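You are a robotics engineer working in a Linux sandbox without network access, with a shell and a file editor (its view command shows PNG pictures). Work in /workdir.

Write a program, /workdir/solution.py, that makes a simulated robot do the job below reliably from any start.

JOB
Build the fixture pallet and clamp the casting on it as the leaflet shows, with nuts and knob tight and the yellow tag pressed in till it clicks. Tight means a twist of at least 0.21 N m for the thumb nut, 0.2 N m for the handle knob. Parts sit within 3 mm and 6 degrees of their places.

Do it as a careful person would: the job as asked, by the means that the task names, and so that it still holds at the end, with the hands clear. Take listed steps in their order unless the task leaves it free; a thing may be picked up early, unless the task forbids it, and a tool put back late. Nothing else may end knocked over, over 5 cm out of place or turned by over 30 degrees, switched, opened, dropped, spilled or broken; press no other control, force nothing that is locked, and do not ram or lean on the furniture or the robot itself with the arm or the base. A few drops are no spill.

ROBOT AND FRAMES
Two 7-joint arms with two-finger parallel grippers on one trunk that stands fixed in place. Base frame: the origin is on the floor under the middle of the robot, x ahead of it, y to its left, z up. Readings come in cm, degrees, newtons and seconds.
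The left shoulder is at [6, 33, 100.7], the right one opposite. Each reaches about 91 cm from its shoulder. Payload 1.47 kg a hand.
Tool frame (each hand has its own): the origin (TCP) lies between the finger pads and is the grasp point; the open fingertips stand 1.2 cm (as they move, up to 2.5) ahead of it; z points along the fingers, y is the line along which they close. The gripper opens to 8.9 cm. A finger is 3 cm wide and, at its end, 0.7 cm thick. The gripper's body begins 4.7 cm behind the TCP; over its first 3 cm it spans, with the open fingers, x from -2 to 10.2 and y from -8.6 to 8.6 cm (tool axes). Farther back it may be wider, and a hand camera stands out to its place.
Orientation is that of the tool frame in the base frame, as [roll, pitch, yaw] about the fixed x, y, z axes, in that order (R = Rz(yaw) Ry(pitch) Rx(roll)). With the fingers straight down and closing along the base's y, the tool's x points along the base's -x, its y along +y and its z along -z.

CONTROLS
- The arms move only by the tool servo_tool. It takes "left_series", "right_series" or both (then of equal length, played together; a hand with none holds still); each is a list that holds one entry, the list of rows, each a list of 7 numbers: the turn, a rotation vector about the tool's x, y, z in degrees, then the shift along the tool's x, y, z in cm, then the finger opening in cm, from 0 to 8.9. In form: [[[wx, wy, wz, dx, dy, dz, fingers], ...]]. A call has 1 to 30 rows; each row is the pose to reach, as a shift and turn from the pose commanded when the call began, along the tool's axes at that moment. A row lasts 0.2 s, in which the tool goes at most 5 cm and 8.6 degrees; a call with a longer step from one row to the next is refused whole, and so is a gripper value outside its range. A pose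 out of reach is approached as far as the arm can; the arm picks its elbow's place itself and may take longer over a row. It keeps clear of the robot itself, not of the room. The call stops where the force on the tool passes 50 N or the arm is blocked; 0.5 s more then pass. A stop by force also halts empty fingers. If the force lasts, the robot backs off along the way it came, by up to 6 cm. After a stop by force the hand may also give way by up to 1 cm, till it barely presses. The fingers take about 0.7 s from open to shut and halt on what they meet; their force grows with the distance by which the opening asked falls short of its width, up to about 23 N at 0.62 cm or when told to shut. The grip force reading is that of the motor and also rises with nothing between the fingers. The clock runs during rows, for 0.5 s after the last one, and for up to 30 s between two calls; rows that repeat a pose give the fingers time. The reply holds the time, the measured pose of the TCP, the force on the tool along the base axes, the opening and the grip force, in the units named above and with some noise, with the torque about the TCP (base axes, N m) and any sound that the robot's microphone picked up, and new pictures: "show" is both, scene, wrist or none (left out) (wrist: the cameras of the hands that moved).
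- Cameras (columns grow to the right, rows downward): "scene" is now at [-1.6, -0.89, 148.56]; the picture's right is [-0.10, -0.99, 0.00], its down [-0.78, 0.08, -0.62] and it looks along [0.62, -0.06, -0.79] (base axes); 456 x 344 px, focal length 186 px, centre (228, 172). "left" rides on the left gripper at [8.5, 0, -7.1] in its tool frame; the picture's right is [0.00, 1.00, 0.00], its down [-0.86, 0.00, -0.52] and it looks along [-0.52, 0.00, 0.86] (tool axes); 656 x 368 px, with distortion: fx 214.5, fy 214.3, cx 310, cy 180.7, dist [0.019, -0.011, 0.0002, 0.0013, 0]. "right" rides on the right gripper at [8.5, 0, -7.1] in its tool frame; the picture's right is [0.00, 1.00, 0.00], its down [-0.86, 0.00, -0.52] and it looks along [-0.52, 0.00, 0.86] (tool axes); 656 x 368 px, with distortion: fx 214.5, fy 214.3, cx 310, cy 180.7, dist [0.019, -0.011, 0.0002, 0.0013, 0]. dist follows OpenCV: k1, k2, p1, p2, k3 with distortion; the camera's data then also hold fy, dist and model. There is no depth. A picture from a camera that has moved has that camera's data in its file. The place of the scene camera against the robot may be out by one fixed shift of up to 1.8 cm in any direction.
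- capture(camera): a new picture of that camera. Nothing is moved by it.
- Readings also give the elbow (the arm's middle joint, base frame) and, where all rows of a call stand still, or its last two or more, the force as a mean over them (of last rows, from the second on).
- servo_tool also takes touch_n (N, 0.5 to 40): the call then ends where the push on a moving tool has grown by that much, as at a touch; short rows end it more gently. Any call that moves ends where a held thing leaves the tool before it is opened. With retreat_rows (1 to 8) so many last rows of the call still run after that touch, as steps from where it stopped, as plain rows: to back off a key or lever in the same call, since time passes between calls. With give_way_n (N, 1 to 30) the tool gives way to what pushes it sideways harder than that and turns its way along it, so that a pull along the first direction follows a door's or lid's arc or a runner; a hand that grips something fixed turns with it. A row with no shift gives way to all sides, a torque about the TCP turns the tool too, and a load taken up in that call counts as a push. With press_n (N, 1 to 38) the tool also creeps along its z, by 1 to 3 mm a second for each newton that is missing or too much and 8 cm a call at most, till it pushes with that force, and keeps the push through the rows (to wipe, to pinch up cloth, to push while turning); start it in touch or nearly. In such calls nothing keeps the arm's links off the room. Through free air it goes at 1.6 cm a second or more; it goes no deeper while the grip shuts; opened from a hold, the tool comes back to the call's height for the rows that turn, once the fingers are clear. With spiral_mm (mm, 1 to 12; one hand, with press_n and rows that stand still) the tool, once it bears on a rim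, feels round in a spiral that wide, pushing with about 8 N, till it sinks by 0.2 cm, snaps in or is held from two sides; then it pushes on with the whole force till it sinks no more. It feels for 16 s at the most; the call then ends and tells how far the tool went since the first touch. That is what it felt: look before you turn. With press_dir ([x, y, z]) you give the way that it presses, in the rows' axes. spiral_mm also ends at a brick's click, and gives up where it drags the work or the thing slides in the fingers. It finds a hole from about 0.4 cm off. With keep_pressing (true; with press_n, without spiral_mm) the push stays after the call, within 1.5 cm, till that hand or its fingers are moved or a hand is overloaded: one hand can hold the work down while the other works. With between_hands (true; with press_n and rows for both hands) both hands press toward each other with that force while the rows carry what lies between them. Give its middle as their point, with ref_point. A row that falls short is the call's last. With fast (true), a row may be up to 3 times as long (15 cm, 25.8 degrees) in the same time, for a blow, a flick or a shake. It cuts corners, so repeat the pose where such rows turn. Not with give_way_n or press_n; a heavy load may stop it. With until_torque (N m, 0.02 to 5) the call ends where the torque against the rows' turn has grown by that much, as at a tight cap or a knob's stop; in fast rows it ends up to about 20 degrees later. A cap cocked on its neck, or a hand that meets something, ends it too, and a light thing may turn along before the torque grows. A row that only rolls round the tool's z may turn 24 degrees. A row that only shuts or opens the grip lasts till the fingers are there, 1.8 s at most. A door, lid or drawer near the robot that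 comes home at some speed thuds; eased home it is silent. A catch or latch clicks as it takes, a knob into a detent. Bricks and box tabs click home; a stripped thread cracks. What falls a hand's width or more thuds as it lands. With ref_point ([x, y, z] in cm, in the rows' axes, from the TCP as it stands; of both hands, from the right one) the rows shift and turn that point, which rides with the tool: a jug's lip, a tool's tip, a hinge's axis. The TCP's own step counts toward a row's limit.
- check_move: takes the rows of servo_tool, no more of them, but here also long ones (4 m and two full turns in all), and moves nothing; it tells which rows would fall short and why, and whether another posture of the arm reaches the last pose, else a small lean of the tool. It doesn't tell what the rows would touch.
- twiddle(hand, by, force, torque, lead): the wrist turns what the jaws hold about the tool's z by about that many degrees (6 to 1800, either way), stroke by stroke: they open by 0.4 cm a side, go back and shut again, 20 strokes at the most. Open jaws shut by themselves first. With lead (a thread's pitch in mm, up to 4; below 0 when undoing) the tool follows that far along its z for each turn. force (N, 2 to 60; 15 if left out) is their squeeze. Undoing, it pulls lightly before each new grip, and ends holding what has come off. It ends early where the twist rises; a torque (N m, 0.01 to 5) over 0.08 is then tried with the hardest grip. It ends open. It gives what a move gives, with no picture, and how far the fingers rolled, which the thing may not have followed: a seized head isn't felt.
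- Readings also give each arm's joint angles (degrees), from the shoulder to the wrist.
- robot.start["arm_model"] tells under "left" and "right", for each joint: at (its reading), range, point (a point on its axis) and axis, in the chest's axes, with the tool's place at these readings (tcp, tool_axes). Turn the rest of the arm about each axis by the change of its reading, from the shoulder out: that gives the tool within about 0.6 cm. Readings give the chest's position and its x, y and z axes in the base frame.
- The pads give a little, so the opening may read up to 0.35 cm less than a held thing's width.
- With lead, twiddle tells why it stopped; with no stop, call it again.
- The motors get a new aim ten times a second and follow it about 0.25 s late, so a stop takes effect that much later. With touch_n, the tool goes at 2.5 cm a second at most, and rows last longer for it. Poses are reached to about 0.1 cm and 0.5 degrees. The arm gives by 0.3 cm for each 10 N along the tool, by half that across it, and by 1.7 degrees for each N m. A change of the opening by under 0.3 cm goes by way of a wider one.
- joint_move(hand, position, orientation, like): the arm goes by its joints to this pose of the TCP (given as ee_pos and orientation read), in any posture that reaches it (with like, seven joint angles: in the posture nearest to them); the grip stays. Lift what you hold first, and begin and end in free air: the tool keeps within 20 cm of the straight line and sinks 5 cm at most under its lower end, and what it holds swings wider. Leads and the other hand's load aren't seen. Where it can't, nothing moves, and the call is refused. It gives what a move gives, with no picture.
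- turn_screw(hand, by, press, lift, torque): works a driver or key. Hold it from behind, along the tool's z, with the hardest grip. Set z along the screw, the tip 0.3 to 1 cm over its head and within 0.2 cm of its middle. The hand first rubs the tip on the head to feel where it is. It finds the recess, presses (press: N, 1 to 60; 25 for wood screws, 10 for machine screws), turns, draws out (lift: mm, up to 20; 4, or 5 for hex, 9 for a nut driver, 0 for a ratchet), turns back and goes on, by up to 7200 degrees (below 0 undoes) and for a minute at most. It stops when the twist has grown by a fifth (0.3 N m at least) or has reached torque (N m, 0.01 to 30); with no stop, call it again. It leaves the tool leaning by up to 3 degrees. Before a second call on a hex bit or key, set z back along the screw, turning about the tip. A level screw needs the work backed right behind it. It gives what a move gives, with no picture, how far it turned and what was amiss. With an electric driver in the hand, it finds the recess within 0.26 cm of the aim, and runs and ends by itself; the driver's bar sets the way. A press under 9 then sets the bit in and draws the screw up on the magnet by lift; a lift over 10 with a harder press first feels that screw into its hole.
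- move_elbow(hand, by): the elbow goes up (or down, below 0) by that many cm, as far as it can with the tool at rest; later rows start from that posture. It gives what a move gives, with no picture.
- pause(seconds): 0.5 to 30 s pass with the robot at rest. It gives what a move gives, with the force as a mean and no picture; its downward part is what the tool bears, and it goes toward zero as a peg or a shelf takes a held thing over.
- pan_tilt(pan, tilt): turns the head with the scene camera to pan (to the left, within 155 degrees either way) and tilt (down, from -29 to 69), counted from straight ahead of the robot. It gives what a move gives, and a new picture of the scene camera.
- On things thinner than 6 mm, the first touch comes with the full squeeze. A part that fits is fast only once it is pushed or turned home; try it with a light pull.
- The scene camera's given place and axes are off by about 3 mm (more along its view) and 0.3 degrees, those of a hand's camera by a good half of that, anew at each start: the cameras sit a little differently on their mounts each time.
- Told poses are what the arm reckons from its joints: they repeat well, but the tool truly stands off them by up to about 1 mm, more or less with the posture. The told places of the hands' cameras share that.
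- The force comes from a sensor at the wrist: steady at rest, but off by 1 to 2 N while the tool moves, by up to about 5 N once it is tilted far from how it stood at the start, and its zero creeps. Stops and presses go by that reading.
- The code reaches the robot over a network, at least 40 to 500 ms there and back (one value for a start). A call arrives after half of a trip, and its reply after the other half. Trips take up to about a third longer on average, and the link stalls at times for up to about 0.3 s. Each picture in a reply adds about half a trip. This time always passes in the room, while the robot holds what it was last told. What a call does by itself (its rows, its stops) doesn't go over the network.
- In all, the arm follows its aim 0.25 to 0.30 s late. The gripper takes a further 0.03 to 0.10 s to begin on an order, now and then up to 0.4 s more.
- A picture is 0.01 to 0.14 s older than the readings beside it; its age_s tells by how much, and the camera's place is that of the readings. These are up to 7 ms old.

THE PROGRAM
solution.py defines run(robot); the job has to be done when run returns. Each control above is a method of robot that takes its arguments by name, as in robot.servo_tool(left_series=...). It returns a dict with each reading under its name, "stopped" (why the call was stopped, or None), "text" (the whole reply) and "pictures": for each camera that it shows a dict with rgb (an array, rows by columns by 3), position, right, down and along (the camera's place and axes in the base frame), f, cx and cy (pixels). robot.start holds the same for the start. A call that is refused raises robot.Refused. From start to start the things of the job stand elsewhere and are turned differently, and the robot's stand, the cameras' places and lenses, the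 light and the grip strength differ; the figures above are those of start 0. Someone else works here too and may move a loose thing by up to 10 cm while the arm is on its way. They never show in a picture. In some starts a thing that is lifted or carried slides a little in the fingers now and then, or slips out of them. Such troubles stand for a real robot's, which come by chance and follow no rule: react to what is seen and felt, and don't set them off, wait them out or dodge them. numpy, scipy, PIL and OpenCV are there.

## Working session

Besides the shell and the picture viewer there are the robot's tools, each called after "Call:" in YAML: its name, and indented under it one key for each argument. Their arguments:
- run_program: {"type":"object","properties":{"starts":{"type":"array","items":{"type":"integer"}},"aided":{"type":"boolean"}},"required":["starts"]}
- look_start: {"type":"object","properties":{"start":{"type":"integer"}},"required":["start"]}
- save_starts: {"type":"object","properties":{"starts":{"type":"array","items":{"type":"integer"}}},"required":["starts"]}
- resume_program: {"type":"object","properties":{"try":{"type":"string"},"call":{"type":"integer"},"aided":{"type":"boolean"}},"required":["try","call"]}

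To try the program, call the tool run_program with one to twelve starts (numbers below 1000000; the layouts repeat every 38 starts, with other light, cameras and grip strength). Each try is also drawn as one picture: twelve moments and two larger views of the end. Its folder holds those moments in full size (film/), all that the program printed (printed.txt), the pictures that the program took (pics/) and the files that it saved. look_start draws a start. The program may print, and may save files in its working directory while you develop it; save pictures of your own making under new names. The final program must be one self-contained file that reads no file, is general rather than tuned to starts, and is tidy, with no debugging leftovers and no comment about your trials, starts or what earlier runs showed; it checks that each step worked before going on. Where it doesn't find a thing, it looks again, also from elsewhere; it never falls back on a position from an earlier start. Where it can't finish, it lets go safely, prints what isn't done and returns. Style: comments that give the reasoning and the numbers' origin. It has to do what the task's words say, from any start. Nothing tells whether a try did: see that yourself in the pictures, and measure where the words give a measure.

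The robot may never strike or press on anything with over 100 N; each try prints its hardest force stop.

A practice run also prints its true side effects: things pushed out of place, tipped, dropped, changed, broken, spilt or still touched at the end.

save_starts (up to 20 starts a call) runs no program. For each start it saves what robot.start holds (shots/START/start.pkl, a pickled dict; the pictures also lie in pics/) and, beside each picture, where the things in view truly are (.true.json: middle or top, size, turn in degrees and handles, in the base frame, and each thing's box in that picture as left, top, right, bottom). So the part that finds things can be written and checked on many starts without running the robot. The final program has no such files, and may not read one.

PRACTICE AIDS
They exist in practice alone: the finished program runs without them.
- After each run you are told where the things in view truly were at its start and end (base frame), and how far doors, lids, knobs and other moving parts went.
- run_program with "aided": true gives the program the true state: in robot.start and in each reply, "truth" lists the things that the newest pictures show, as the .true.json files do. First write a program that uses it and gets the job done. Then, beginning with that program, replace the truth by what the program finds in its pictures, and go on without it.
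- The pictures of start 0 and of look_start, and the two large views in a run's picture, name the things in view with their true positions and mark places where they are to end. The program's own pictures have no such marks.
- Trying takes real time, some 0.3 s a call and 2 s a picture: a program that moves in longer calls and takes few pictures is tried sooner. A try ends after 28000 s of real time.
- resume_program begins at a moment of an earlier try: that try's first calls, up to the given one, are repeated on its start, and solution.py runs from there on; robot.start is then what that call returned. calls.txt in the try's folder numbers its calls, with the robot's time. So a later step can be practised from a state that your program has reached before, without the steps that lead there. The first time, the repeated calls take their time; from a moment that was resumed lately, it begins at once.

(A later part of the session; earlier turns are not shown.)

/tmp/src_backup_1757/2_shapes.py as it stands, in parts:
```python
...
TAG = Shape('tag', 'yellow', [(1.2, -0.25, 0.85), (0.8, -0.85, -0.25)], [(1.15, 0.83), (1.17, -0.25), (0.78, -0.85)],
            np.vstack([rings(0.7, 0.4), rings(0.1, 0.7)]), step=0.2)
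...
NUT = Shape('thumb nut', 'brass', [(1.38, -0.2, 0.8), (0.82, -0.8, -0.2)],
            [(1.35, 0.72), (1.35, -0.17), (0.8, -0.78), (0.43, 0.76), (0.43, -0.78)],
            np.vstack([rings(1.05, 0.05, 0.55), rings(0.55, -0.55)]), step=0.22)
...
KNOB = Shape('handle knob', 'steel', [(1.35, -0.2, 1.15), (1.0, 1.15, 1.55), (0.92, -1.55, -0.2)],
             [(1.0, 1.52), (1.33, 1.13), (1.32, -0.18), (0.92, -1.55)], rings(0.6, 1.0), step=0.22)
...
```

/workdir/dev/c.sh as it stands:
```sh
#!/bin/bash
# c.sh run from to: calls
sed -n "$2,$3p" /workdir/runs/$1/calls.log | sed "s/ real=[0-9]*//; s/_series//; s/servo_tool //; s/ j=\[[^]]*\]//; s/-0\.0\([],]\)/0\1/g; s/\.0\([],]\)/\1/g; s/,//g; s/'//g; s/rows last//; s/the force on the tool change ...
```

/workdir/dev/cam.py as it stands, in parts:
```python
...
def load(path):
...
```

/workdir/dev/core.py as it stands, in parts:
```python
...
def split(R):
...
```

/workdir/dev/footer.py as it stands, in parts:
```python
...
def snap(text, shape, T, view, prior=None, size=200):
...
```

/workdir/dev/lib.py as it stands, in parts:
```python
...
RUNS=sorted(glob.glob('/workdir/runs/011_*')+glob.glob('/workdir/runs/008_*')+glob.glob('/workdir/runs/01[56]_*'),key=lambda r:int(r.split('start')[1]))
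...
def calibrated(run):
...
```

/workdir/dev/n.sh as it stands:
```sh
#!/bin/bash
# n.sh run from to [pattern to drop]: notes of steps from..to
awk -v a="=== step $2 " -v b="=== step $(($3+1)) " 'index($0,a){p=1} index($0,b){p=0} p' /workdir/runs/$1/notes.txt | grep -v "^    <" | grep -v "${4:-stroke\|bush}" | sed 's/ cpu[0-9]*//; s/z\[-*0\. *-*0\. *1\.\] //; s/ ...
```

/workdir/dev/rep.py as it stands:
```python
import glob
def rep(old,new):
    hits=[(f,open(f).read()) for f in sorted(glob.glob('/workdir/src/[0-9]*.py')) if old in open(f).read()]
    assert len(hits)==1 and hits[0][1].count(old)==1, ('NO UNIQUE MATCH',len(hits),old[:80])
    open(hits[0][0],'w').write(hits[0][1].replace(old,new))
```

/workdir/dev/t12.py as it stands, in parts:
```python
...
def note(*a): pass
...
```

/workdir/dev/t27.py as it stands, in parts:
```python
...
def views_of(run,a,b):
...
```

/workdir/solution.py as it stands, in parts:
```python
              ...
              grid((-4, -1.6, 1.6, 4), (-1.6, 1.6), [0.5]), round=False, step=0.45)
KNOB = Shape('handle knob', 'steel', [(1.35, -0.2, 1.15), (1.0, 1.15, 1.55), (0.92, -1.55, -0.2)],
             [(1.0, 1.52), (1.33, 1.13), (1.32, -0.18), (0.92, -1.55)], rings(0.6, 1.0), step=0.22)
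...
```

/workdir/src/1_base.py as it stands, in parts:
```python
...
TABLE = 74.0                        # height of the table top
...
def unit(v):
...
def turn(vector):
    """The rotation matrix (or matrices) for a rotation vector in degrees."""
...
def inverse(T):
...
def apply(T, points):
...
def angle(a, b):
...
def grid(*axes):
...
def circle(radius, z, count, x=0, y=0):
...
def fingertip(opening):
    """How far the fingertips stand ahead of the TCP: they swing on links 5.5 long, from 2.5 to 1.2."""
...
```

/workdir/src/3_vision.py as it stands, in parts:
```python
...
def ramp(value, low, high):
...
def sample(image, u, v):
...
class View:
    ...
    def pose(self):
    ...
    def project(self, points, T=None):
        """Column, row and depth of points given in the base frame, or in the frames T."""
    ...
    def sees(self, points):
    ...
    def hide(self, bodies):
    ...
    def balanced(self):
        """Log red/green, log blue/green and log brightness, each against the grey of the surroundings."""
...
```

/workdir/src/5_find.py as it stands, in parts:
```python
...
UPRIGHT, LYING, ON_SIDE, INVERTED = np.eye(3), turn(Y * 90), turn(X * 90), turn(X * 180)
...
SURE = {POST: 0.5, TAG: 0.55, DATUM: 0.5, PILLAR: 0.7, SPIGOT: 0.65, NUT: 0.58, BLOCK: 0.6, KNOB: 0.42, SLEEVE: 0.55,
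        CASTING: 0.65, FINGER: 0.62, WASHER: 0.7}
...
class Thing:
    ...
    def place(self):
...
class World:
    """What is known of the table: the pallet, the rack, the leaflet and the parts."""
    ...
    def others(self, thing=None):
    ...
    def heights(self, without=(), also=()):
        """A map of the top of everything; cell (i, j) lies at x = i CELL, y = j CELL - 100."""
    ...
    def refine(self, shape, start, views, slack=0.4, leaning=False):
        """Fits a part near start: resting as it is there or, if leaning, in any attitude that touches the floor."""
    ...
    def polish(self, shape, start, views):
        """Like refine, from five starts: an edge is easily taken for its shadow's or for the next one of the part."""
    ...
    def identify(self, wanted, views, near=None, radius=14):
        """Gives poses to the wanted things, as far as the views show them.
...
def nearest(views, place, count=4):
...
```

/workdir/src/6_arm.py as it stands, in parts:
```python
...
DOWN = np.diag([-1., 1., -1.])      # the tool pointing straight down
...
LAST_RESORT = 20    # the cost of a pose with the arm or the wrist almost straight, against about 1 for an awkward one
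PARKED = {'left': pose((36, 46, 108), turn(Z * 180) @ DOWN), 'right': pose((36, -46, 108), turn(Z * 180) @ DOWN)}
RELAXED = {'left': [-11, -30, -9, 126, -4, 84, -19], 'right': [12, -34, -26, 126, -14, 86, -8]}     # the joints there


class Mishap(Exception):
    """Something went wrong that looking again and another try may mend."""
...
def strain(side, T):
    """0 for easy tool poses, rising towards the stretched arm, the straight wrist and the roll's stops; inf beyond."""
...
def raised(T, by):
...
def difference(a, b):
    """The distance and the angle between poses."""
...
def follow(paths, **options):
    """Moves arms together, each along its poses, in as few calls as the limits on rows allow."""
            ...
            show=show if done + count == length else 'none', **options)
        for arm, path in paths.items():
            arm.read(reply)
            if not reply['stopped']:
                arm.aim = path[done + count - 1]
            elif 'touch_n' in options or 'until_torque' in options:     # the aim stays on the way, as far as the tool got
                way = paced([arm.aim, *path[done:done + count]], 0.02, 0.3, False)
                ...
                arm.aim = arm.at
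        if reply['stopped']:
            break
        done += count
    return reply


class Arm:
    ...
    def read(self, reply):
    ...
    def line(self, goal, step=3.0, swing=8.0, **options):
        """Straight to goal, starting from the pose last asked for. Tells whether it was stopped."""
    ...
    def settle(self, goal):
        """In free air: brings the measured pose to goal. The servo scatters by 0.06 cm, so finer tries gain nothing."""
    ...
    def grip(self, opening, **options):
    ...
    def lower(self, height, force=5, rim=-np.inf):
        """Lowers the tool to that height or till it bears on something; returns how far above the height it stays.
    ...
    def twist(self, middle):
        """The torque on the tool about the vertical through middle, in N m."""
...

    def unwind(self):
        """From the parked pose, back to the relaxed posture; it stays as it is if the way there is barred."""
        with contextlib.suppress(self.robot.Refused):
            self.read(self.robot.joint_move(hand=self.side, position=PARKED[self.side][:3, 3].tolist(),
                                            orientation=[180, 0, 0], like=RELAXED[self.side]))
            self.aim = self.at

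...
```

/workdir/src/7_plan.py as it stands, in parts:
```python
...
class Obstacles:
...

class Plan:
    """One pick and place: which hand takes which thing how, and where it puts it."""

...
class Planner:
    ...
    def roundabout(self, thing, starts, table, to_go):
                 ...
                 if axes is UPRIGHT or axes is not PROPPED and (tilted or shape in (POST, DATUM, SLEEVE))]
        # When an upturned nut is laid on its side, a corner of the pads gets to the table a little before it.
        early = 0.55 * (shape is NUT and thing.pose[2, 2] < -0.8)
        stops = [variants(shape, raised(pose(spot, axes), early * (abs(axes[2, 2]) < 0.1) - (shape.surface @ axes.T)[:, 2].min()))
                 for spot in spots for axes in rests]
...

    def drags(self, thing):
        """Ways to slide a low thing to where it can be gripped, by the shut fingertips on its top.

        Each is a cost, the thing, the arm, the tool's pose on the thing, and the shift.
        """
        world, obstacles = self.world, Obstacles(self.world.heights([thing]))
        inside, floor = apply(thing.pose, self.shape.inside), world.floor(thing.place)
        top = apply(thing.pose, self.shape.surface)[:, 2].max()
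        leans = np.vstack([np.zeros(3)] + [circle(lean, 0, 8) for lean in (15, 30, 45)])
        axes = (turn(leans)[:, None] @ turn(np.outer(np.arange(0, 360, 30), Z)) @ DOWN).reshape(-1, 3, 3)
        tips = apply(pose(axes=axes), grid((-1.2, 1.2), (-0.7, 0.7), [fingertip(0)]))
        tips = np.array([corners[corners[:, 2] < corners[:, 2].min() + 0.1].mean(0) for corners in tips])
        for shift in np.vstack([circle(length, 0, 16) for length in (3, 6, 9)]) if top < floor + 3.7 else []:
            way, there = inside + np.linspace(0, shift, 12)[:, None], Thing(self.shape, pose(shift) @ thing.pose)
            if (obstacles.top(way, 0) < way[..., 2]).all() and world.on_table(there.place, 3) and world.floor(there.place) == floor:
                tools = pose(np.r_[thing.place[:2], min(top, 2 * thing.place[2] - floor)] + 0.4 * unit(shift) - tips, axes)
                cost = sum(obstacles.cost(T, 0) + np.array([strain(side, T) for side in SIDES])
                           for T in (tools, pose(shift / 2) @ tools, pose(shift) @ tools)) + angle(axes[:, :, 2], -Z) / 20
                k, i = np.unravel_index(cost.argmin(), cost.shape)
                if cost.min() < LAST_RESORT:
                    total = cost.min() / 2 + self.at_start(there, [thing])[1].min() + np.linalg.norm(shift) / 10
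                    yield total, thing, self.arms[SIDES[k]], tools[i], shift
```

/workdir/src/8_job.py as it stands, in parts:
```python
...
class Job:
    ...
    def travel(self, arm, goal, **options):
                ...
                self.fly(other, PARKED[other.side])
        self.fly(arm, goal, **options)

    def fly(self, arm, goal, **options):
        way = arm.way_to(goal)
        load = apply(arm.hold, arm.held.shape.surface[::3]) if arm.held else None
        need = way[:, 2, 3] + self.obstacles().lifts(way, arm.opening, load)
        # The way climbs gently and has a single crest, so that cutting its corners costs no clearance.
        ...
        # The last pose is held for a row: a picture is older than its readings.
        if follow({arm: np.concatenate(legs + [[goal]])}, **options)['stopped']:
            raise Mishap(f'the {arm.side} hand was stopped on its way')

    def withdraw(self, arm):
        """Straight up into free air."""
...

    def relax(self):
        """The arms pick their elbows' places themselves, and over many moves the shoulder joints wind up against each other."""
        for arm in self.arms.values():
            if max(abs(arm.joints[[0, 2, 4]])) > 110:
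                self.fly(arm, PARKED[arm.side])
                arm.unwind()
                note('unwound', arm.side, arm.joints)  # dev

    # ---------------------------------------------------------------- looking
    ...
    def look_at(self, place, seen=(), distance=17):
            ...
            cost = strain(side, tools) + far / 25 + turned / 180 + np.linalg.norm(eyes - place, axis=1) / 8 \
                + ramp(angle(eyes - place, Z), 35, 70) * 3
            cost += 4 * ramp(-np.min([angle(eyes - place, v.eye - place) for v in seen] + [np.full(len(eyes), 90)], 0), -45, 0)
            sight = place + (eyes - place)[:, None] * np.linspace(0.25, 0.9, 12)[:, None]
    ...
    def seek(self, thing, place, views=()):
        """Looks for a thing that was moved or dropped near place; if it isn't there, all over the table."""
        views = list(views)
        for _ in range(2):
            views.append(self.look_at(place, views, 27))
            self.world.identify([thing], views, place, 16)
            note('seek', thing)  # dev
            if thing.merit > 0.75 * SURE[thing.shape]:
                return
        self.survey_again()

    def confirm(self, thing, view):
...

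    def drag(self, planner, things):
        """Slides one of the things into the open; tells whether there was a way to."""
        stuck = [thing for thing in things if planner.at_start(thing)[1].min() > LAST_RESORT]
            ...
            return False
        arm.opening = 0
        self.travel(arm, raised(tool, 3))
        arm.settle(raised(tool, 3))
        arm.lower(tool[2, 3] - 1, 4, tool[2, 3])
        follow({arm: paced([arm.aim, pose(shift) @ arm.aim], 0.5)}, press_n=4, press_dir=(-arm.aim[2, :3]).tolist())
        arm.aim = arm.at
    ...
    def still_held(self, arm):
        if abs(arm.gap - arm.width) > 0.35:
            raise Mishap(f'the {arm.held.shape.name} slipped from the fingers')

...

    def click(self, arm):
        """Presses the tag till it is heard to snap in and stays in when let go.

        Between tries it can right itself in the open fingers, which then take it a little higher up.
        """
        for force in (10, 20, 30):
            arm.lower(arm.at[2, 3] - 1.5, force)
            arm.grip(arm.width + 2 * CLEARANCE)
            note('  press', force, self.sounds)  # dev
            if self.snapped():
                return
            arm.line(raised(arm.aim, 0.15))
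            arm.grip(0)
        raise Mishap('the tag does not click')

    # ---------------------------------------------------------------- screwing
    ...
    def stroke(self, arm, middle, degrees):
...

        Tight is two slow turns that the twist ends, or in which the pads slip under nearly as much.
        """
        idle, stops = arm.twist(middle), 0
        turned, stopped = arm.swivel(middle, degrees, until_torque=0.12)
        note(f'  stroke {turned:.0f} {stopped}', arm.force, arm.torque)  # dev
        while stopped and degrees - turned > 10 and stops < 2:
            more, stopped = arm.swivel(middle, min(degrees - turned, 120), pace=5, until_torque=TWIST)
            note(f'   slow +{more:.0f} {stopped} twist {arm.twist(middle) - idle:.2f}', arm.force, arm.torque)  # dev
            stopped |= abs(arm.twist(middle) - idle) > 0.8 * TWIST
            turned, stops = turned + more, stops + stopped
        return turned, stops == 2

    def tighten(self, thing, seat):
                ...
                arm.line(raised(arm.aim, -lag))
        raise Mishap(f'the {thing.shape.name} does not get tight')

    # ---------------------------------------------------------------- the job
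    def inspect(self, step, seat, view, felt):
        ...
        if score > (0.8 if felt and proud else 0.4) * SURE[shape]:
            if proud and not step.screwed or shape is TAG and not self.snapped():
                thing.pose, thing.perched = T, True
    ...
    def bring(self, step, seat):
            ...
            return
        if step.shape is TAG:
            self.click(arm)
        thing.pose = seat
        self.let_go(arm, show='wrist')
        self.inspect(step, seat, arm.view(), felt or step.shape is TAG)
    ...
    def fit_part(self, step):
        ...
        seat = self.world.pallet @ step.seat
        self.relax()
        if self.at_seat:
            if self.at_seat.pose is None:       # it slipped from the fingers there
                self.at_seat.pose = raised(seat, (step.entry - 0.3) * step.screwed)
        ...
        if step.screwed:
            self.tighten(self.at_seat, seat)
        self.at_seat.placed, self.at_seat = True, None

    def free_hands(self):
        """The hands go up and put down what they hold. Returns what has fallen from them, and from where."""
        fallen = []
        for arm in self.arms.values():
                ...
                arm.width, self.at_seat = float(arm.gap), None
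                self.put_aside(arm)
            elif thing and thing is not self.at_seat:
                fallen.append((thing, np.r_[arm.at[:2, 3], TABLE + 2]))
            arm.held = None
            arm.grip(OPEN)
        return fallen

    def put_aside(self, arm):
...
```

```bash
cd /workdir/dev; ls ../runs/018_start0/pics | grep png | tail -n 32 | tr '\n' ' '; ls ../runs/018_start4/pics | grep png | tail -n 42 | tr '\n' ' '
```

```text
053_right.png 060_right.png 070_right.png 071_right.png 079_right.png 087_right.png 088_right.png 090_right.png 097_right.png 102_right.png 104_right.png 109_right.png 120_right.png 129_left.png 142_left.png 142_right.png 143_left.png 143_right.png 144_left.png 144_right.png 145_left.png 145_right.png 146_left.png 146_right.png 147_left.png 147_right.png 149_left.png 149_right.png 150_left.png 150_right.png 151_left.png 151_right.png 464_right.png 470_right.png 475_right.png 476_right.png 481_right.png 490_left.png 496_left.png 551_right.png 552_right.png 553_right.png 558_right.png 563_right.png 564_right.png 570_right.png 618_right.png 620_right.png 634_left.png 634_right.png 635_left.png 635_right.png 636_left.png 636_right.png 637_left.png 637_right.png 638_left.png 638_right.png 640_left.png 640_right.png 641_left.png 641_right.png 642_left.png 642_right.png 643_left.png 643_right.png 645_right.png 646_right.png 726_right.png 727_right.png 806_right.png 808_right.png 888_right.png 890_right.png 
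```

```bash
cd /workdir/dev; python t27.py 018_start0:84.9,-29.8,74.85:95:103 018_start0:51.4,17.7,74.85:125:151 018_start0:86.5,-33.37,74.85:0:88 018_start4:79.45,-25.4,74.8:553:564
```

```text
(no output)
```

View /tmp/v.png

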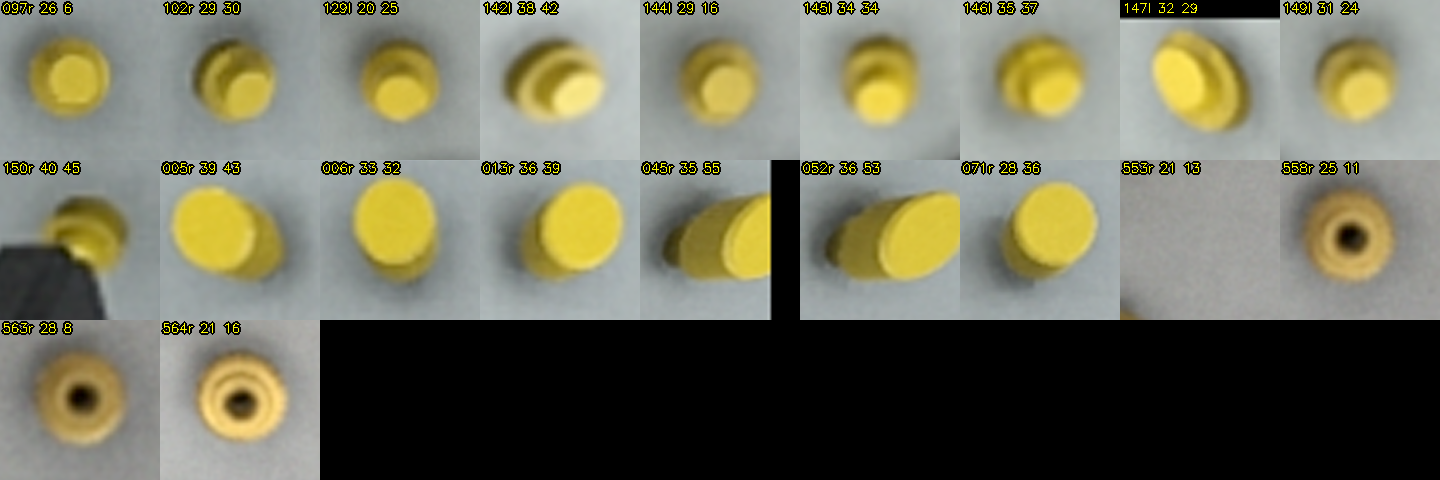

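```bash
cd /workdir/dev; cat > t28.py <<'EOF'
from t27 import *
def spread(shape,T,v):
    pts=np.vstack([circle(r,shape.high,14) for r in ((.68,.82,.96) if shape is NUT else (.3,.6,.85))])
    u,w,d=v.project(pts,T[None]); g=sample(v.balanced()[...,2],u,w)[0]
    return g.std() if sample(v.open,u,w).min() else np.nan
def one(run):
    n=run.split('start')[1]; out=[]
    views,scene,truth,P,err=calibrated(run); V=views['left']+views['right']
    W=World(P); W.rack,W.leaflet=pickle.load(open(run+'/fix.pkl','rb'))
    for th,(nm,T,m,l) in zip(W.things,pickle.load(open(run+'/found.pkl','rb'))): th.pose,th.merit,th.leaning=T,m,l
    for th in W.things:
        if th.shape in (NUT,TAG) and th.pose is not None and abs(th.pose[2,2])>.999:
            W.hide(V,W.others(th)); T=W.polish(th.shape,pose(th.place),V)[0]
            out.append((th.shape.name,n,int(th.pose[2,2]),[spread(th.shape,T,v) for v in nearest(V,th.place)]))
    return out
if __name__=='__main__':
  from multiprocessing import Pool
  with Pool(2) as p: R=sum(p.map(one,RUNS),[])
  for name in ('thumb nut','tag'):
    r=sorted([x for x in R if x[0]==name],key=lambda x:-np.nanmean(x[3]))
    print(name,len(r),np.nanpercentile([s for x in r if x[2]>0 for s in x[3]],[50,75,90,97]).round(3))
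    for x in r[:7]: print('  ',x[1],x[2],np.round(x[3],2))
  for run,c,a,b,shape in (('018_start0',(84.9,-29.8,74.85),95,103,TAG),('018_start0',(51.4,17.7,74.85),125,151,TAG),('018_start4',(79.45,-25.4,74.8),555,564,NUT)):
    W=World(pose((63,0,77.2)))
    for v in views_of(run,a,b):
        if v.sees(c)[0] and np.linalg.norm(v.eye-c)<42:
            (T,m),(T2,m2)=[W.polish(shape,pose(c,ax),[v]) for ax in (UPRIGHT,INVERTED)]
            print(v.name,f'{angle(v.eye-c,Z):.0f} up {m:.2f} inv {m2:.2f} spread {spread(shape,T,v):.2f}')
EOF
python t28.py 2>&1 | grep -v Warn
```

```text
thumb nut 101 [0.04 0.05 0.06 0.08]
   36 -1 [0.05 0.09 0.16 0.08]
   31 -1 [0.04 0.11 0.14 0.08]
   18 1 [0.04 0.04 0.02 0.18]
   21 1 [0.07 0.06 0.04 0.09]
   4 1 [ nan 0.06 0.07  nan]
   25 1 [0.08 0.09 0.03 0.05]
   6 1 [0.03 0.05  nan 0.1 ]
tag 37 [0.01 0.02 0.02 0.04]
   22 1 [0.   0.   0.18]
   21 1 [0.02 0.02 0.06 0.02]
   25 1 [0.02 0.02 0.02 0.05]
   18 1 [ nan 0.01 0.04]
   5 1 [0.02 0.01 0.02 0.04]
   12 1 [0.01 0.01 0.01 0.04]
   8 1 [0.02 0.02 0.03 0.01]
097r 6 up 0.69 inv 0.63 spread 0.15
102r 30 up 0.61 inv 0.61 spread 0.21
129l 25 up 0.61 inv 0.62 spread 0.21
142l 42 up 0.50 inv 0.51 spread 0.22
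144l 16 up 0.58 inv 0.58 spread 0.20
145l 34 up 0.56 inv 0.56 spread 0.19
146l 37 up 0.54 inv 0.56 spread 0.14
147l 29 up 0.64 inv 0.63 spread 0.15
149l 24 up 0.57 inv 0.58 spread 0.19
150r 45 up 0.44 inv 0.36 spread nan
558r 11 up 0.69 inv 0.67 spread 0.11
563r 8 up 0.66 inv 0.62 spread 0.08
564r 16 up 0.65 inv 0.67 spread 0.09
```

```bash
cd /workdir/dev; cat > /tmp/e.py <<'EOF'
from rep import rep
rep('''def merit(shape, poses, views, softness=0, thin=1, held=False):''','''def unevenness(shape, poses, views):
    """The spread of log brightness over the top of a nut or the tag: up to 0.05 on the flat head, twice that or more
    if the part is upturned. The outline fits about as well either way up.
    """
    points = np.vstack([circle(radius, shape.high, 14) for radius in ((0.68, 0.82, 0.96) if shape is NUT else (0.3, 0.6, 0.85))])
    sums = np.zeros((2, len(poses)))
    for view in views:
        u, v, depth = view.project(points, poses)
        weight = sample(view.open, u, v).min(1) / depth.mean(1)
        sums += weight * np.minimum(sample(view.balanced()[..., 2], u, v).std(1), 0.15), weight
    return sums[0] / (sums[1] + 1e-6)


def merit(shape, poses, views, softness=0, thin=1, held=False):''')
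rep("""    # The glare on an upturned nut's bevel blurs its edges, so that it fits about as well the right way up.
    return score + 0.1 * (shape is NUT and poses[0, 2, 2] < -0.99)
""","""    if shape in (NUT, TAG) and not softness and poses[0, 2, 2] > 0.9:
        score -= 2 * np.maximum(unevenness(shape, poses, views) - 0.05, 0)
    return score + 0.1 * (shape is NUT and poses[0, 2, 2] < -0.9)      # the glare on its bevel blurs the edges
""")
rep("(period == 360 or shape is NUT) and thing.merit > 0.2:   #","(period == 360 or shape in (NUT, TAG, KNOB)) and thing.merit > 0.2:\n                        #")
EOF
PYTHONPATH=. python /tmp/e.py; cat > t29.py <<'EOF'
from t27 import *
def one(run):
    n=run.split('start')[1]; out=[]
    views,scene,truth,P,err=calibrated(run); V=views['left']+views['right']
    W=World(P); W.rack,W.leaflet=pickle.load(open(run+'/fix.pkl','rb'))
    for th,(nm,T,m,l) in zip(W.things,pickle.load(open(run+'/found.pkl','rb'))): th.pose,th.merit,th.leaning=T,m,l
    for th in W.things:
        if th.shape in (NUT,TAG,KNOB) and th.pose is not None and abs(th.pose[2,2])>.999:
            W.hide(V,W.others(th)); f=lambda vs: np.subtract(*[W.refine(th.shape,pose(th.place,ax),vs)[1] for ax in (UPRIGHT,INVERTED)])
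            out.append((th.shape.name,n,int(th.pose[2,2]),f(V),[f([v]) for v in nearest(V,th.place)]))
    return out
if __name__=='__main__':
  from multiprocessing import Pool
  with Pool(2) as p: R=sum(p.map(one,RUNS),[])
  for name in ('thumb nut','tag','handle knob'):
    r=sorted([x for x in R if x[0]==name],key=lambda x:x[3])
    print(name,len(r),np.nanpercentile([s for x in r if x[2]>0 for s in x[4]],[1,3,10,50]).round(3))
    for x in r[:6]: print('  ',x[1],x[2],round(x[3],2),np.round(x[4],2))
  for run,c,a,b,shape in (('018_start0',(84.9,-29.8,74.85),95,103,TAG),('018_start0',(51.4,17.7,74.85),125,151,TAG),('018_start4',(79.45,-25.4,74.8),555,564,NUT)):
    W=World(pose((63,0,77.2)))
    print([round(float(np.subtract(*[W.polish(shape,pose(c,ax),[v])[1] for ax in (UPRIGHT,INVERTED)])),2) for v in views_of(run,a,b) if v.sees(c)[0] and np.linalg.norm(v.eye-c)<42])
EOF
python t29.py 2>&1 | grep -v Warn
```

```text
thumb nut 101 [-0.04 -0.    0.03  0.07]
   31 -1 -0.21 [ 0.03 -0.25 -0.21 -0.34]
   36 -1 -0.17 [ 0.04 -0.2  -0.25 -0.19]
   8 1 0.05 [0.05 0.03 0.05 0.09]
   19 1 0.08 [0.06 0.06 0.05 0.05]
   5 1 0.08 [0.03 0.06 0.06 0.07]
   33 1 0.08 [0.09 0.02 0.1  0.09]
tag 37 [0.02 0.03 0.04 0.07]
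   32 1 0.15 [0.14 0.11 0.07 0.06]
   28 1 0.18 [0.07 0.03 0.04 0.03]
   22 1 0.21 [0.18 0.07 0.16]
   1 1 0.21 [0.13 0.05 0.03 0.04]
   14 1 0.22 [0.05 0.05 0.07 0.11]
   37 1 0.22 [0.13 0.05 0.03 0.06]
handle knob 38 [-0.07 -0.07 -0.02  0.08]
   21 1 0.03 [-0.07  0.17  0.03]
   0 1 0.03 [-0.07 -0.01  0.    0.05]
   23 1 0.04 [-0.05  0.02  0.02  0.12]
   32 1 0.05 [ 0.02 -0.06  0.09  0.08]
   19 1 0.06 [-0.04  0.05  0.14  0.12]
   25 1 0.06 [0.1  0.1  0.22 0.11]
[-0.13, -0.2]
[-0.21, -0.21, -0.2, -0.2, -0.2, -0.08, -0.21, 0.08]
[-0.09, -0.02, -0.11]
```

```bash
cd /workdir; grep -h "thread turned" runs/018*/notes.txt | sed 's/.*thread//' ; grep -h "slow +" runs/018_start{36,21}/notes.txt | sed 's/.*slow//'; grep -h "stroke" runs/018_start36/notes.txt | sed 's/.*stroke//' | head -16; dev/n.sh 018_start36 11 11; dev/c.sh 018_start36 252 257 250
```

```text
 turned 200 rise 0.00 [ 2.5 -0.9 -3.3]
 turned 200 rise 0.00 [  9.5  -3.4 -12.1]
 turned 200 rise 0.00 [ 1.1  1.5 -3.7]
 turned 200 rise 0.00 [ 5.2  6.1 -6.8]
 turned 200 rise 0.00 [ 4.1 -2.9 -5.4]
 turned 200 rise -0.03 [ 1.6 -4.3 -7.5]
 turned 200 rise 0.00 [-1.8 -2.1 -6.1]
 turned 200 rise 0.01 [ 2.5  6.8 -7.3]
 turned 110 rise 0.00 [-0.1 -2.9 -3.7]
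 turned 200 rise 0.00 [-0.2 -5.2 -6.6]
 turned 130 rise 0.00 [-3.  -0.2 -5.5]
 turned 200 rise 0.46 [ 0.   0.5 -1.6]
 turned 200 rise 0.17 [-0.2 -1.2 -2.4]
 turned 200 rise 0.02 [ 3.   0.1 -2.5]
 +3 True twist -0.16 [ 0.5 -0.4 -0.4] [ 0.02  0.   -0.15]
 +19 True twist -0.20 [ 0.7 -0.4 -0.5] [ 0.01  0.03 -0.19]
 +5 True twist -0.24 [-0.2  0.9  0. ] [ 0.03 -0.04 -0.22]
 +2 True twist -0.25 [ 0.3 -0.1 -0.3] [ 0.   -0.04 -0.23]
 +11 True twist -0.19 [-0.4  0.7 -0.6] [-0.02 -0.03 -0.18]
 +3 True twist -0.27 [-0.3  0.5 -0.6] [-0.06 -0.09 -0.26]
 +19 True twist -0.24 [-0.6  0.1 -0.5] [ 0.06  0.02 -0.24]
 +4 True twist -0.10 [ 0.  -0.7 -0.2] [ 0.09 -0.04 -0.13]
 +1 True twist -0.06 [ 0.6  0.4 -0.8] [ 0.08 -0.05 -0.09]
 +11 True twist -0.25 [-0.5  0.4 -0.1] [-0.06  0.04 -0.23]
 +3 True twist -0.25 [ 0.4  0.8 -0.4] [-0.1  -0.06 -0.23]
 +23 True twist -0.20 [-0.1 -0.6  0.1] [ 0.05 -0.04 -0.21]
 +-3 True twist -0.24 [ 0.2 -0.8 -0.3] [ 0.05 -0.09 -0.25]
 +12 True twist -0.23 [-0.8 -0.5  0.2] [ 0.07 -0.14 -0.23]
 +3 True twist -0.27 [ 0.1 -0.6  0.4] [ 0.02 -0.11 -0.27]
 +6 True twist -0.24 [ 0.1  0.7 -0.7] [-0.08  0.   -0.24]
 +3 True twist -0.09 [ 0.3  0.4 -0.5] [-0.05  0.01 -0.09]
 300 False [ 0.7 -0.5  0. ] [ 0.   -0.01  0.01]
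 300 False [ 1.4 -0.5 -0.5] [-0.01  0.01 -0.01]
 300 False [ 1.1 -0.6 -0.3] [-0.01 -0.04 -0.02]
 300 False [ 1.6 -0.8 -0.4] [-0.01 -0.01 -0.02]
 300 False [ 1.  -1.  -0.4] [ 0.05 -0.02 -0.01]
 300 False [ 0.9 -0.4 -0.5] [-0.02  0.01  0.  ]
 167 True [ 1.7 -0.4 -0.2] [-0.04  0.   -0.09]
 300 False [ 3.2  2.3 -0.3] [0.04 0.   0.01]
 300 False [ 3.7  1.8 -0.4] [0.05 0.02 0.04]
 300 False [ 3.1  1.6 -0.4] [ 0.05 -0.06  0.04]
 300 False [ 4.   2.  -0.3] [ 0.03 -0.04  0.04]
 300 False [ 3.3  1.8 -0.4] [ 0.   -0.06  0.02]
 300 False [ 5.3  1.1 -0.5] [ 0.01 -0.04  0.01]
 172 True [ 1.3 -1.5 -0.4] [ 0.02  0.01 -0.2 ]
 285 False [-0.1  0.  -0.8] [-0.05 -0.03  0.04]
 285 False [-0.5 -1.6 -0.8] [-0.02 -0.03 -0.02]
[250 623s] === step 11 sleeve real 982
[250 623s] plan <finger [43.04 -2.53 74.5 ] yaw -156 m0.68> left cost inf 
[250 623s] drag 3.02 <finger [43.04 -2.53 74.5 ] yaw -156 m0.68> [9. 0 0.]
[258 647s] seek <finger [52.03 -3.13 74.5 ] yaw -154 m0.61>
[258 647s] plan <finger [52.03 -3.13 74.5 ] yaw -154 m0.61> left cost inf 
[258 647s] drag 1.80 <finger [52.03 -3.13 74.5 ] yaw -154 m0.61> [2.12 2.12 0 ]
[267 671s] seek <finger [54.24 -1.64 74.5 ] yaw -153 m0.63>
[267 671s] plan <finger [54.24 -1.64 74.5 ] yaw -153 m0.63> left cost 3.9 False lean 0->0 w 1.8 hold [0 0 2.2] goal [ 36.96 -13.68 76.1 ]
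[268 676s] snap32 finger look 0.75 was 0.63 [-0.04 -0.07 0 ] TRUE[-0.1 0.11 0 ] tilt 0/0 yaw -0
[268 676s] plan <finger [54.2 -1.71 74.5 ] yaw -153 m0.63> left cost 3.7 False lean 0->0 w 1.8 hold [0 0 2.2] goal [ 36.96 -13.68 76.1 ]
[272 684s] gripped 1.81 [-0.01 -0.04 0.02] [-0.3 -0.1 0.04]
[275 695s] snap33 finger hold 0.58 other 0.59 [ 0.37 0 -0.35] -2 px 2 TRUE[-0.04 0 -0.01] tilt 0/0 yaw -0
[281 705s] plan <nut [59.85 -0.35 74.8 ] z[ 0 0 -1.] yaw 0 m0.62> left cost 3.9 False lean 0->0 w 2.75 hold [-0.5 0 1.87] goal [ 44.36 -12.18 76.4 ]
[282 711s] snap34 nut look 0.67 was 0.62 [0.03 0.01 0 ] TRUE[0.03 0.04 0 ] tilt 180/180
[282 711s] plan <nut [59.87 -0.34 74.8 ] z[ 0 0 -1.] yaw 0 m0.62> left cost 3.4 False lean 0->0 w 2.75 hold [-0.5 0 1.87] goal [ 44.36 -12.18 76.4 ]
[286 720s] gripped 2.8 [-0.02 0.01 -0.02] [ 0.2 0 0.1]
[288 727s] snap35 nut hold 0.74 other 0.61 [0.04 0 0.03] -7 px 4 
[293 736s] plan <sleeve [ 61.04 -22.07 80.05] yaw 0 m0.78> left cost 2.8 True lean 30->30 w 1.8 hold [0 0 2.45] goal [62.52 18.52 81.63]
[294 740s] snap36 sleeve look 0.94 was 0.78 [0.03 0.01 0 ] TRUE[-0.07 0.05 0.05] tilt 0/0
[294 740s] plan <sleeve [ 61.07 -22.05 80.05] yaw 0 m0.78> left cost 2.5 True lean 30->30 w 1.8 hold [0 0 2.45] goal [62.52 18.52 81.63]
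[297 747s] gripped 1.81 [-0.06 0 0.07] [-0.1 0 0.17]
[299 753s] snap37 sleeve hold 0.75 other 0.36 [ 0.12 0 -0.38] 0 px 2 TRUE[-0.12 -0.1 -0.07] tilt 0/0
[302 764s] insert left 0.04 of 11.55 [0.1 0.08] [-2.2 3.9 2.1]
[305 770s] snap38 sleeve seated 0.69 [ 0.16 -0.03 0.47] 0.0 felt True TRUE[-0.08 0.11 -0.4 ] tilt 0/0
252 t=633.5 {left: 16 [0 0 0 0.52 -0.91 3.93 0] touch_n: 4} p=[44.15 -1.9 77.58] o=[167 7.4 -150.8] F=[-0.7 0.3 0.1] T=[0.05 -0.08 0] gap=0.0 STOP 13: touch; the commanded pose now lies on the rows line as far along as the tool got
253 t=635.0 {left: 7 [0 0 0 0.03 -0.22 1 0] touch_n: 4} p=[44.16 -1.91 77.58] o=[167 7.4 -150.8] F=[-0.6 0.2 0.1] T=[0.07 -0.07 0] gap=0.0 STOP 4: touch; the commanded pose now lies on the rows line as far along as the tool got
254 t=639.7 {left: 20 [0 0 0 -7.79 -4.51 0 0] press_n: 4 press_dir: [0.12879559657756284 -0.22307747354048266 0.9662546947368614]} p=[53.11 -1.94 77.57] o=[167.1 7.3 -150.8] F=[-2.4 0 4] T=[0.03 0 -0.01] gap=0.0 
255 t=641.3 {left: 1 [0 0 0 0 0 0 0.8]} p=[53.19 -1.99 77.74] o=[167.2 7.4 -150.8] F=[-0.4 -0.4 2.7] T=[0.04 -0.09 -0.01] gap=0.76 
256 t=643.0 {left: 5 [0 0 0 -1.3 2.26 -9.87 0.8]} p=[53.2 -1.87 87.58] o=[167.1 7.3 -150.8] F=[-0.7 -0.1 -0.6] T=[0.06 -0.1 -0.01] gap=0.8 
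257 t=644.6 {left: 1 [0 0 0 0 0 0 8.9]} p=[53.21 -1.87 87.57] o=[167 7.3 -150.8] F=[-0.7 0 -0.3] T=[0.03 -0.11 0] gap=8.88 
```

```bash
cd /workdir; grep -oh "heard[^|]*" runs/018*/calls.log | sort | uniq -c; ls runs/018_start36 | tr '\n' ' '; cat runs/018_start36/printed.txt | tail -3; sed -n '/servo_tool.*until_torque/p' runs/018_start36/calls.log | sed -n '8,10p' | cut -c1-600
```

```text
      3 heard: snap 
calls.log calls.txt film film.png notes.txt pics printed.txt snaps.pkl snaps0.jpg snaps1.jpg solution.py state00.pkl state01.pkl state02.pkl state03.pkl state04.pkl state05.pkl state06.pkl state07.pkl state08.pkl state09.pkl state10.pkl state11.pkl state12.pkl state13.pkl state14.pkl state15.pkl state16.pkl state17.pkl state18.pkl state19.pkl sim 1336 real 2467 cpu 76 calls 545
175 t=463.6 real=637 servo_tool {'left_series': '13rows last [0.0, 0.0, 300.0, 0.0, 0.0, 0.0, 0.0]', 'until_torque': 0.12} p=[53.01, 11.06, 87.4] o=[-180.0, -0.1, -179.8] F=[0.9, -0.4, -0.5] T=[-0.02, 0.01, 0.0] gap=2.72 j=[-9.9, 19.0, 37.7, 113.2, -14.5, 52.5, -144.6] 
179 t=472.5 real=660 servo_tool {'left_series': '13rows last [0.0, 0.0, 300.0, 0.0, 0.0, 0.0, 0.0]', 'until_torque': 0.12} p=[52.98, 11.04, 87.33] o=[180.0, 0.1, -52.1] F=[1.7, -0.4, -0.2] T=[-0.04, 0.0, -0.09] gap=2.76 j=[8.1, 16.1, 18.2, 113.6, -6.5, 51.4, -22.4] stopped in row 9 (left hand): the torque grew by the amount asked; the commanded pose is now the measured one
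180 t=473.6 real=663 servo_tool {'left_series': '24rows last [0.0, 0.0, 120.0, 0.0, 0.0, 0.0, 0.0]', 'until_torque': 0.3} p=[52.98, 11.02, 87.28] o=[-179.9, 0.1, -55.0] F=[0.5, -0.4, -0.4] T=[0.02, 0.0, -0.15] gap=2.8 j=[7.9, 16.1, 18.5, 113.7, -6.6, 51.2, -25.2] stopped in row 3 (left hand): the torque grew by the amount asked; the commanded pose is now the measured one
```

```bash
cd /workdir/dev; grep -n "too coarse" -B2 -A3 ../src/5_find.py; cat > /tmp/e.py <<'EOF'
from rep import rep
rep("""PARKED = {'left': pose((36, 46, 108), turn(Z * 180) @ DOWN), 'right': pose((36, -46, 108), turn(Z * 180) @ DOWN)}
RELAXED = {'left': [-11, -30, -9, 126, -4, 84, -19], 'right': [12, -34, -26, 126, -14, 86, -8]}     # the joints there
""","""# Parked further in, the upper arm would have to pass through the vertical, where the shoulder joints wind up.
PARKED = {'left': pose((52, 62, 105), turn(Z * 180) @ DOWN), 'right': pose((52, -62, 105), turn(Z * 180) @ DOWN)}
RELAXED = [-32, 15, 0, 95, 0, 80, -32]      # about the joints there
""")
rep("like=RELAXED[self.side]","like=RELAXED")
rep("""        for arm, path in paths.items():
            arm.read(reply)
            if not reply['stopped']:
                arm.aim = path[done + count - 1]
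""","""        short = 'out of reach' in reply['text']
        for arm, path in paths.items():
            arm.read(reply)
            if not (reply['stopped'] or short):
                arm.aim = path[done + count - 1]
""")
rep("""        if reply['stopped']:
            break
        done += count
""","""        if reply['stopped'] or short:
            break
        done += count
""")
rep("""        self.fly(arm, goal, **options)

    def fly(""","""        self.fly(arm, goal, **options)
        if difference(arm.at, goal)[0] > 1:     # a joint has got to its end
            self.unwind(arm)
            self.fly(arm, goal, **options)

    def fly(""")
rep("""        if follow({arm: np.concatenate(legs + [[goal]])}, **options)['stopped']:
            raise Mishap(f'the {arm.side} hand was stopped on its way')
""","""        if follow({arm: np.concatenate(legs + [[goal]])}, **options)['stopped']:
            self.still_held(arm)
            raise Mishap(f'the {arm.side} hand was stopped on its way')
""")
rep("""        if abs(arm.gap - arm.width) > 0.35:
            raise Mishap(f'the {arm.held""","""        if arm.held and abs(arm.gap - arm.width) > 0.35:
            raise Mishap(f'the {arm.held""")
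rep('''    def relax(self):
        """The arms pick their elbows' places themselves, and over many moves the shoulder joints wind up against each other."""
        for arm in self.arms.values():
            if max(abs(arm.joints[[0, 2, 4]])) > 110:
                self.fly(arm, PARKED[arm.side])
                arm.unwind()
                note('unwound', arm.side, arm.joints)  # dev
''','''    def unwind(self, arm):
        """The arms pick their elbows' places themselves, and over many moves the shoulder joints wind up against each other."""
        self.fly(arm, PARKED[arm.side])
        arm.relax()
        note('unwound', arm.side, arm.joints)  # dev
''')
rep('''    def unwind(self):
        """From the parked''','''    def relax(self):
        """From the parked''')
rep("""        self.relax()
        if self.at_seat:
""","""        for arm in self.arms.values():
            if max(abs(arm.joints[[0, 2, 4]])) > 100:
                self.unwind(arm)
        if self.at_seat:
""")
# looking
rep("""                + ramp(angle(eyes - place, Z), 35, 70) * 3
""","""                + np.interp(angle(eyes - place, Z), (10, 25, 35, 70), (2, 0, 0, 3))      # slanting views tell most
""")
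rep("""        views = list(views)
        for _ in range(2):
            views.append(self.look_at(place, views, 27))
            self.world.identify([thing], views, place, 16)
            note('seek', thing)  # dev
            if thing.merit > 0.75 * SURE[thing.shape]:
                return
        self.survey_again()
""","""        views = [*views, self.look_at(place, views, 27)]
        self.world.identify([thing], views, place, 16)
        for _ in range(2):      # one picture doesn't tell which way up it lies
            note('seek', thing)  # dev
            seen = thing.merit > 0.7 * SURE[thing.shape]
            views.append(self.look_at(thing.place if seen else place, views, 19 if seen else 27))
            self.world.identify([thing], views, place, 16)
            note('sought', thing)  # dev
            [snap(f'sought {thing.merit:.2f}', thing.shape, thing.pose, v) for v in views[-2:] if thing.pose is not None]  # dev
            if seen and thing.merit > 0.75 * SURE[thing.shape]:
                return
        if thing.merit < 0.75 * SURE[thing.shape]:
            self.survey_again()
""")
# pressing
rep('''    def drags(self, thing):
        """Ways to slide a low thing to where it can be gripped, by the shut fingertips on its top.

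        Each is a cost, the thing, the arm, the tool's pose on the thing, and the shift.
        """
        world, obstacles = self.world, Obstacles(self.world.heights([thing]))
        inside, floor = apply(thing.pose, self.shape.inside), world.floor(thing.place)
        top = apply(thing.pose, self.shape.surface)[:, 2].max()
        leans = np.vstack([np.zeros(3)] + [circle(lean, 0, 8) for lean in (15, 30, 45)])
        axes = (turn(leans)[:, None] @ turn(np.outer(np.arange(0, 360, 30), Z)) @ DOWN).reshape(-1, 3, 3)
        tips = apply(pose(axes=axes), grid((-1.2, 1.2), (-0.7, 0.7), [fingertip(0)]))
        tips = np.array([corners[corners[:, 2] < corners[:, 2].min() + 0.1].mean(0) for corners in tips])
''','''    def drags(self, thing):
        """Ways to slide a low thing to where it can be gripped, by the shut fingertips on its top.

        Each is a cost, the thing, the arm, the tool's pose on the thing, and the shift.
        """
        world, obstacles = self.world, Obstacles(self.world.heights([thing]))
        inside, floor = apply(thing.pose, self.shape.inside), world.floor(thing.place)
        top = apply(thing.pose, self.shape.surface)[:, 2].max()
''')
rep('''                tools = pose(np.r_[thing.place[:2], min(top, 2 * thing.place[2] - floor)] + 0.4 * unit(shift) - tips, axes)
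                cost = sum(obstacles.cost(T, 0) + np.array([strain(side, T) for side in SIDES])
                           for T in (tools, pose(shift / 2) @ tools, pose(shift) @ tools)) + angle(axes[:, :, 2], -Z) / 20
                k, i = np.unravel_index(cost.argmin(), cost.shape)
                if cost.min() < LAST_RESORT:
                    total = cost.min() / 2 + self.at_start(there, [thing])[1].min() + np.linalg.norm(shift) / 10
                    yield total, thing, self.arms[SIDES[k]], tools[i], shift''','''                point = np.r_[thing.place[:2], min(top, 2 * thing.place[2] - floor)] + 0.4 * unit(shift)
                cost, arm, tool = touching(np.linspace(point, point + shift, 3), obstacles, self.arms)
                if cost < LAST_RESORT:
                    yield cost + self.at_start(there, [thing])[1].min() + np.linalg.norm(shift) / 10, thing, arm, tool, shift''')
rep('''class Plan:
''','''def touching(points, obstacles, arms):
    """The best way to have the shut fingertips on the points, one after another: its cost, the arm and the first pose."""
    leans = np.vstack([np.zeros(3)] + [circle(lean, 0, 8) for lean in (15, 30, 45)])
    axes = (turn(leans)[:, None] @ turn(np.outer(np.arange(0, 360, 30), Z)) @ DOWN).reshape(-1, 3, 3)
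    corners = apply(pose(axes=axes), grid((-1.2, 1.2), (-0.7, 0.7), [fingertip(0)]))
    lowest = corners[..., 2:] < corners[..., 2:].min(1, keepdims=True) + 0.1
    tools = pose(points[:, None] - (corners * lowest).sum(1) / lowest.sum(1), axes)
    cost = np.mean([obstacles.cost(T, 0) + np.array([strain(side, T) for side in SIDES]) for T in tools], 0) \\
        + angle(axes[:, :, 2], -Z) / 30 + [np.dot((1 / 100, 1 / 300), difference(tools[0], arms[side].at)) for side in SIDES]
    k, i = np.unravel_index(cost.argmin(), cost.shape)
    return cost.min(), arms[SIDES[k]], tools[0, i]


class Plan:
''')
rep("""        arm.opening = 0
        self.travel(arm, raised(tool, 3))
        arm.settle(raised(tool, 3))
        arm.lower(tool[2, 3] - 1, 4, tool[2, 3])
        follow(""","""        self.press(arm, tool, 4)
        follow(""")
rep('''    def drag(self, planner, things):
''','''    def press(self, arm, tool, force):
        """Brings the shut fingertips down on something that they meet at the pose tool."""
        arm.opening = 0
        self.travel(arm, raised(tool, 3))
        arm.settle(raised(tool, 3))
        arm.lower(tool[2, 3] - 0.8 - 0.05 * force, force, tool[2, 3])

    def drag(self, planner, things):
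''')
rep('''    def click(self, arm):
        """Presses the tag till it is heard to snap in and stays in when let go.

        Between tries it can right itself in the open fingers, which then take it a little higher up.
        """
        for force in (10, 20, 30):
            arm.lower(arm.at[2, 3] - 1.5, force)
            arm.grip(arm.width + 2 * CLEARANCE)
            note('  press', force, self.sounds)  # dev
            if self.snapped():
                return
            arm.line(raised(arm.aim, 0.15))
            arm.grip(0)
        raise Mishap('the tag does not click')
''','''    def click(self, tag):
        """Presses on the tag's top till it is heard to snap in. In a grip, it rather slides between the pads."""
        for force in (12, 20, 28):
            cost, arm, tool = touching(tag.place[None] + TAG.high * Z, self.obstacles(tag), self.arms)
            if not self.snapped() and np.isfinite(cost):
                self.press(arm, tool, force)
                note('  press', force, self.sounds, arm.at[2, 3] - tool[2, 3])  # dev
                self.let_go(arm)
        if not self.snapped():
            raise Mishap('the tag does not click')
''')
rep("""        if step.shape is TAG:
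            self.click(arm)
        thing.pose = seat
""","""        if step.shape is TAG:
            arm.lower(arm.at[2, 3] - 1.2, 10)
        thing.pose = seat
""")
rep("or shape is TAG and not self.snapped():","or shape is TAG and not (felt or self.snapped()):")
rep("""            self.tighten(self.at_seat, seat)
""","""            self.tighten(self.at_seat, seat)
        if step.shape is TAG:
            self.click(self.at_seat)
""")
# turning over
rep("""        # When an upturned nut is laid on its side, a corner of the pads gets to the table a little before it.
        early = 0.55 * (shape is NUT and thing.pose[2, 2] < -0.8)
""","""        # When an upturned nut or tag is laid on its side, a corner of the pads gets to the table a little before it.
        early = {NUT: 0.55, TAG: 0.75}.get(shape, 0) * (thing.pose[2, 2] < -0.8)
""")
# tightening
rep("""        Tight is two slow turns that the twist ends, or in which the pads slip under nearly as much.
        \"\"\"
        idle, stops = arm.twist(middle), 0
""","""        A slow turn ends where the twist has grown by TWIST, or the pads slip under nearly as much. The hand gives way
        a little at a stop, so this is done till enough twist is still to be read afterwards, or four times.
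        \"\"\"
        idle, twists = arm.twist(middle), []
""")
rep("""        while stopped and degrees - turned > 10 and stops < 2:
""","""        while stopped and degrees - turned > 10:
""")
rep("""            stopped |= abs(arm.twist(middle) - idle) > 0.8 * TWIST
            turned, stops = turned + more, stops + stopped
        return turned, stops == 2
""","""            turned, twists = turned + more, twists + [abs(arm.twist(middle) - idle)]
            stopped |= twists[-1] > 0.8 * TWIST
            if stopped and len(twists) >= (2 if max(twists) > 0.75 * TWIST else 4):
                return turned, True
        return turned, False
""")
rep("""        raise Mishap(f'the {thing.shape.name} does not get tight')
""","""        arm.grip(0)     # it has not taken the thread, so it is lifted off again
        arm.held, arm.hold, thing.pose = thing, inverse(arm.at) @ thing.pose, None
        raise Mishap(f'the {thing.shape.name} does not get tight')
""")
rep('''Returns what has fallen from them, and from where."""
        fallen = []''','''Returns what has to be looked for, and where."""
        doubtful = []''')
rep("""                self.put_aside(arm)
            elif thing and thing is not self.at_seat:
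                fallen.append((thing, np.r_[arm.at[:2, 3], TABLE + 2]))
""","""                self.put_aside(arm)
            if thing and thing is not self.at_seat:
                doubtful.append((thing, np.r_[arm.at[:2, 3], TABLE + 2]))
""")
rep("        return fallen\n","        return doubtful\n")
EOF
PYTHONPATH=. python /tmp/e.py; cat build.py
```

```text
262-                    thing = Thing(shape, *self.refine(shape, poses[0], views))
263-                    if (period == 360 or shape in (NUT, TAG, KNOB)) and thing.merit > 0.2:
264:                        # the sweep is too coarse to tell the ends apart
265-                        other = Thing(shape, *self.refine(shape, end_for_end(shape, thing.pose), views))
266-                        thing = max(thing, other, key=lambda t: t.merit)
267-                    if 0.25 < thing.merit < SURE[shape] + 0.1:
"""build.py final | build.py [steps=0,1,2] [mishaps=3] [state=runs/x/state05.pkl] [extra=file.py]"""
import sys, glob, base64, zlib, pickle
src=''.join(open(f).read() for f in sorted(glob.glob('/workdir/src/[0-9]*.py')))
if sys.argv[1:]==['final']:
    src=''.join(l for l in src.splitlines(True) if not l.rstrip().endswith('# dev'))
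else:
    c=dict(a.split('=') for a in sys.argv[1:]); C={}
    if 'steps' in c:
        C['steps']=[i for p in c['steps'].split(',') for i in range(int(p.split('-')[0]),int(p.split('-')[-1])+1)]
    if 'mishaps' in c: C['mishaps']=int(c['mishaps'])
    if 'state' in c:
        b=open(c['state'],'rb').read(); C['state']=base64.b64encode(zlib.compress(b)).decode(); print('resume at call',pickle.loads(b)['n'])
    src+=f'\nCONFIG = {C!r}\n'+open('/workdir/dev/footer.py').read()
    if 'extra' in c: src+=open(c['extra']).read()
compile(src,'s','exec'); open('/workdir/solution.py','w').write(src); print(len(src.splitlines()),'lines')
```

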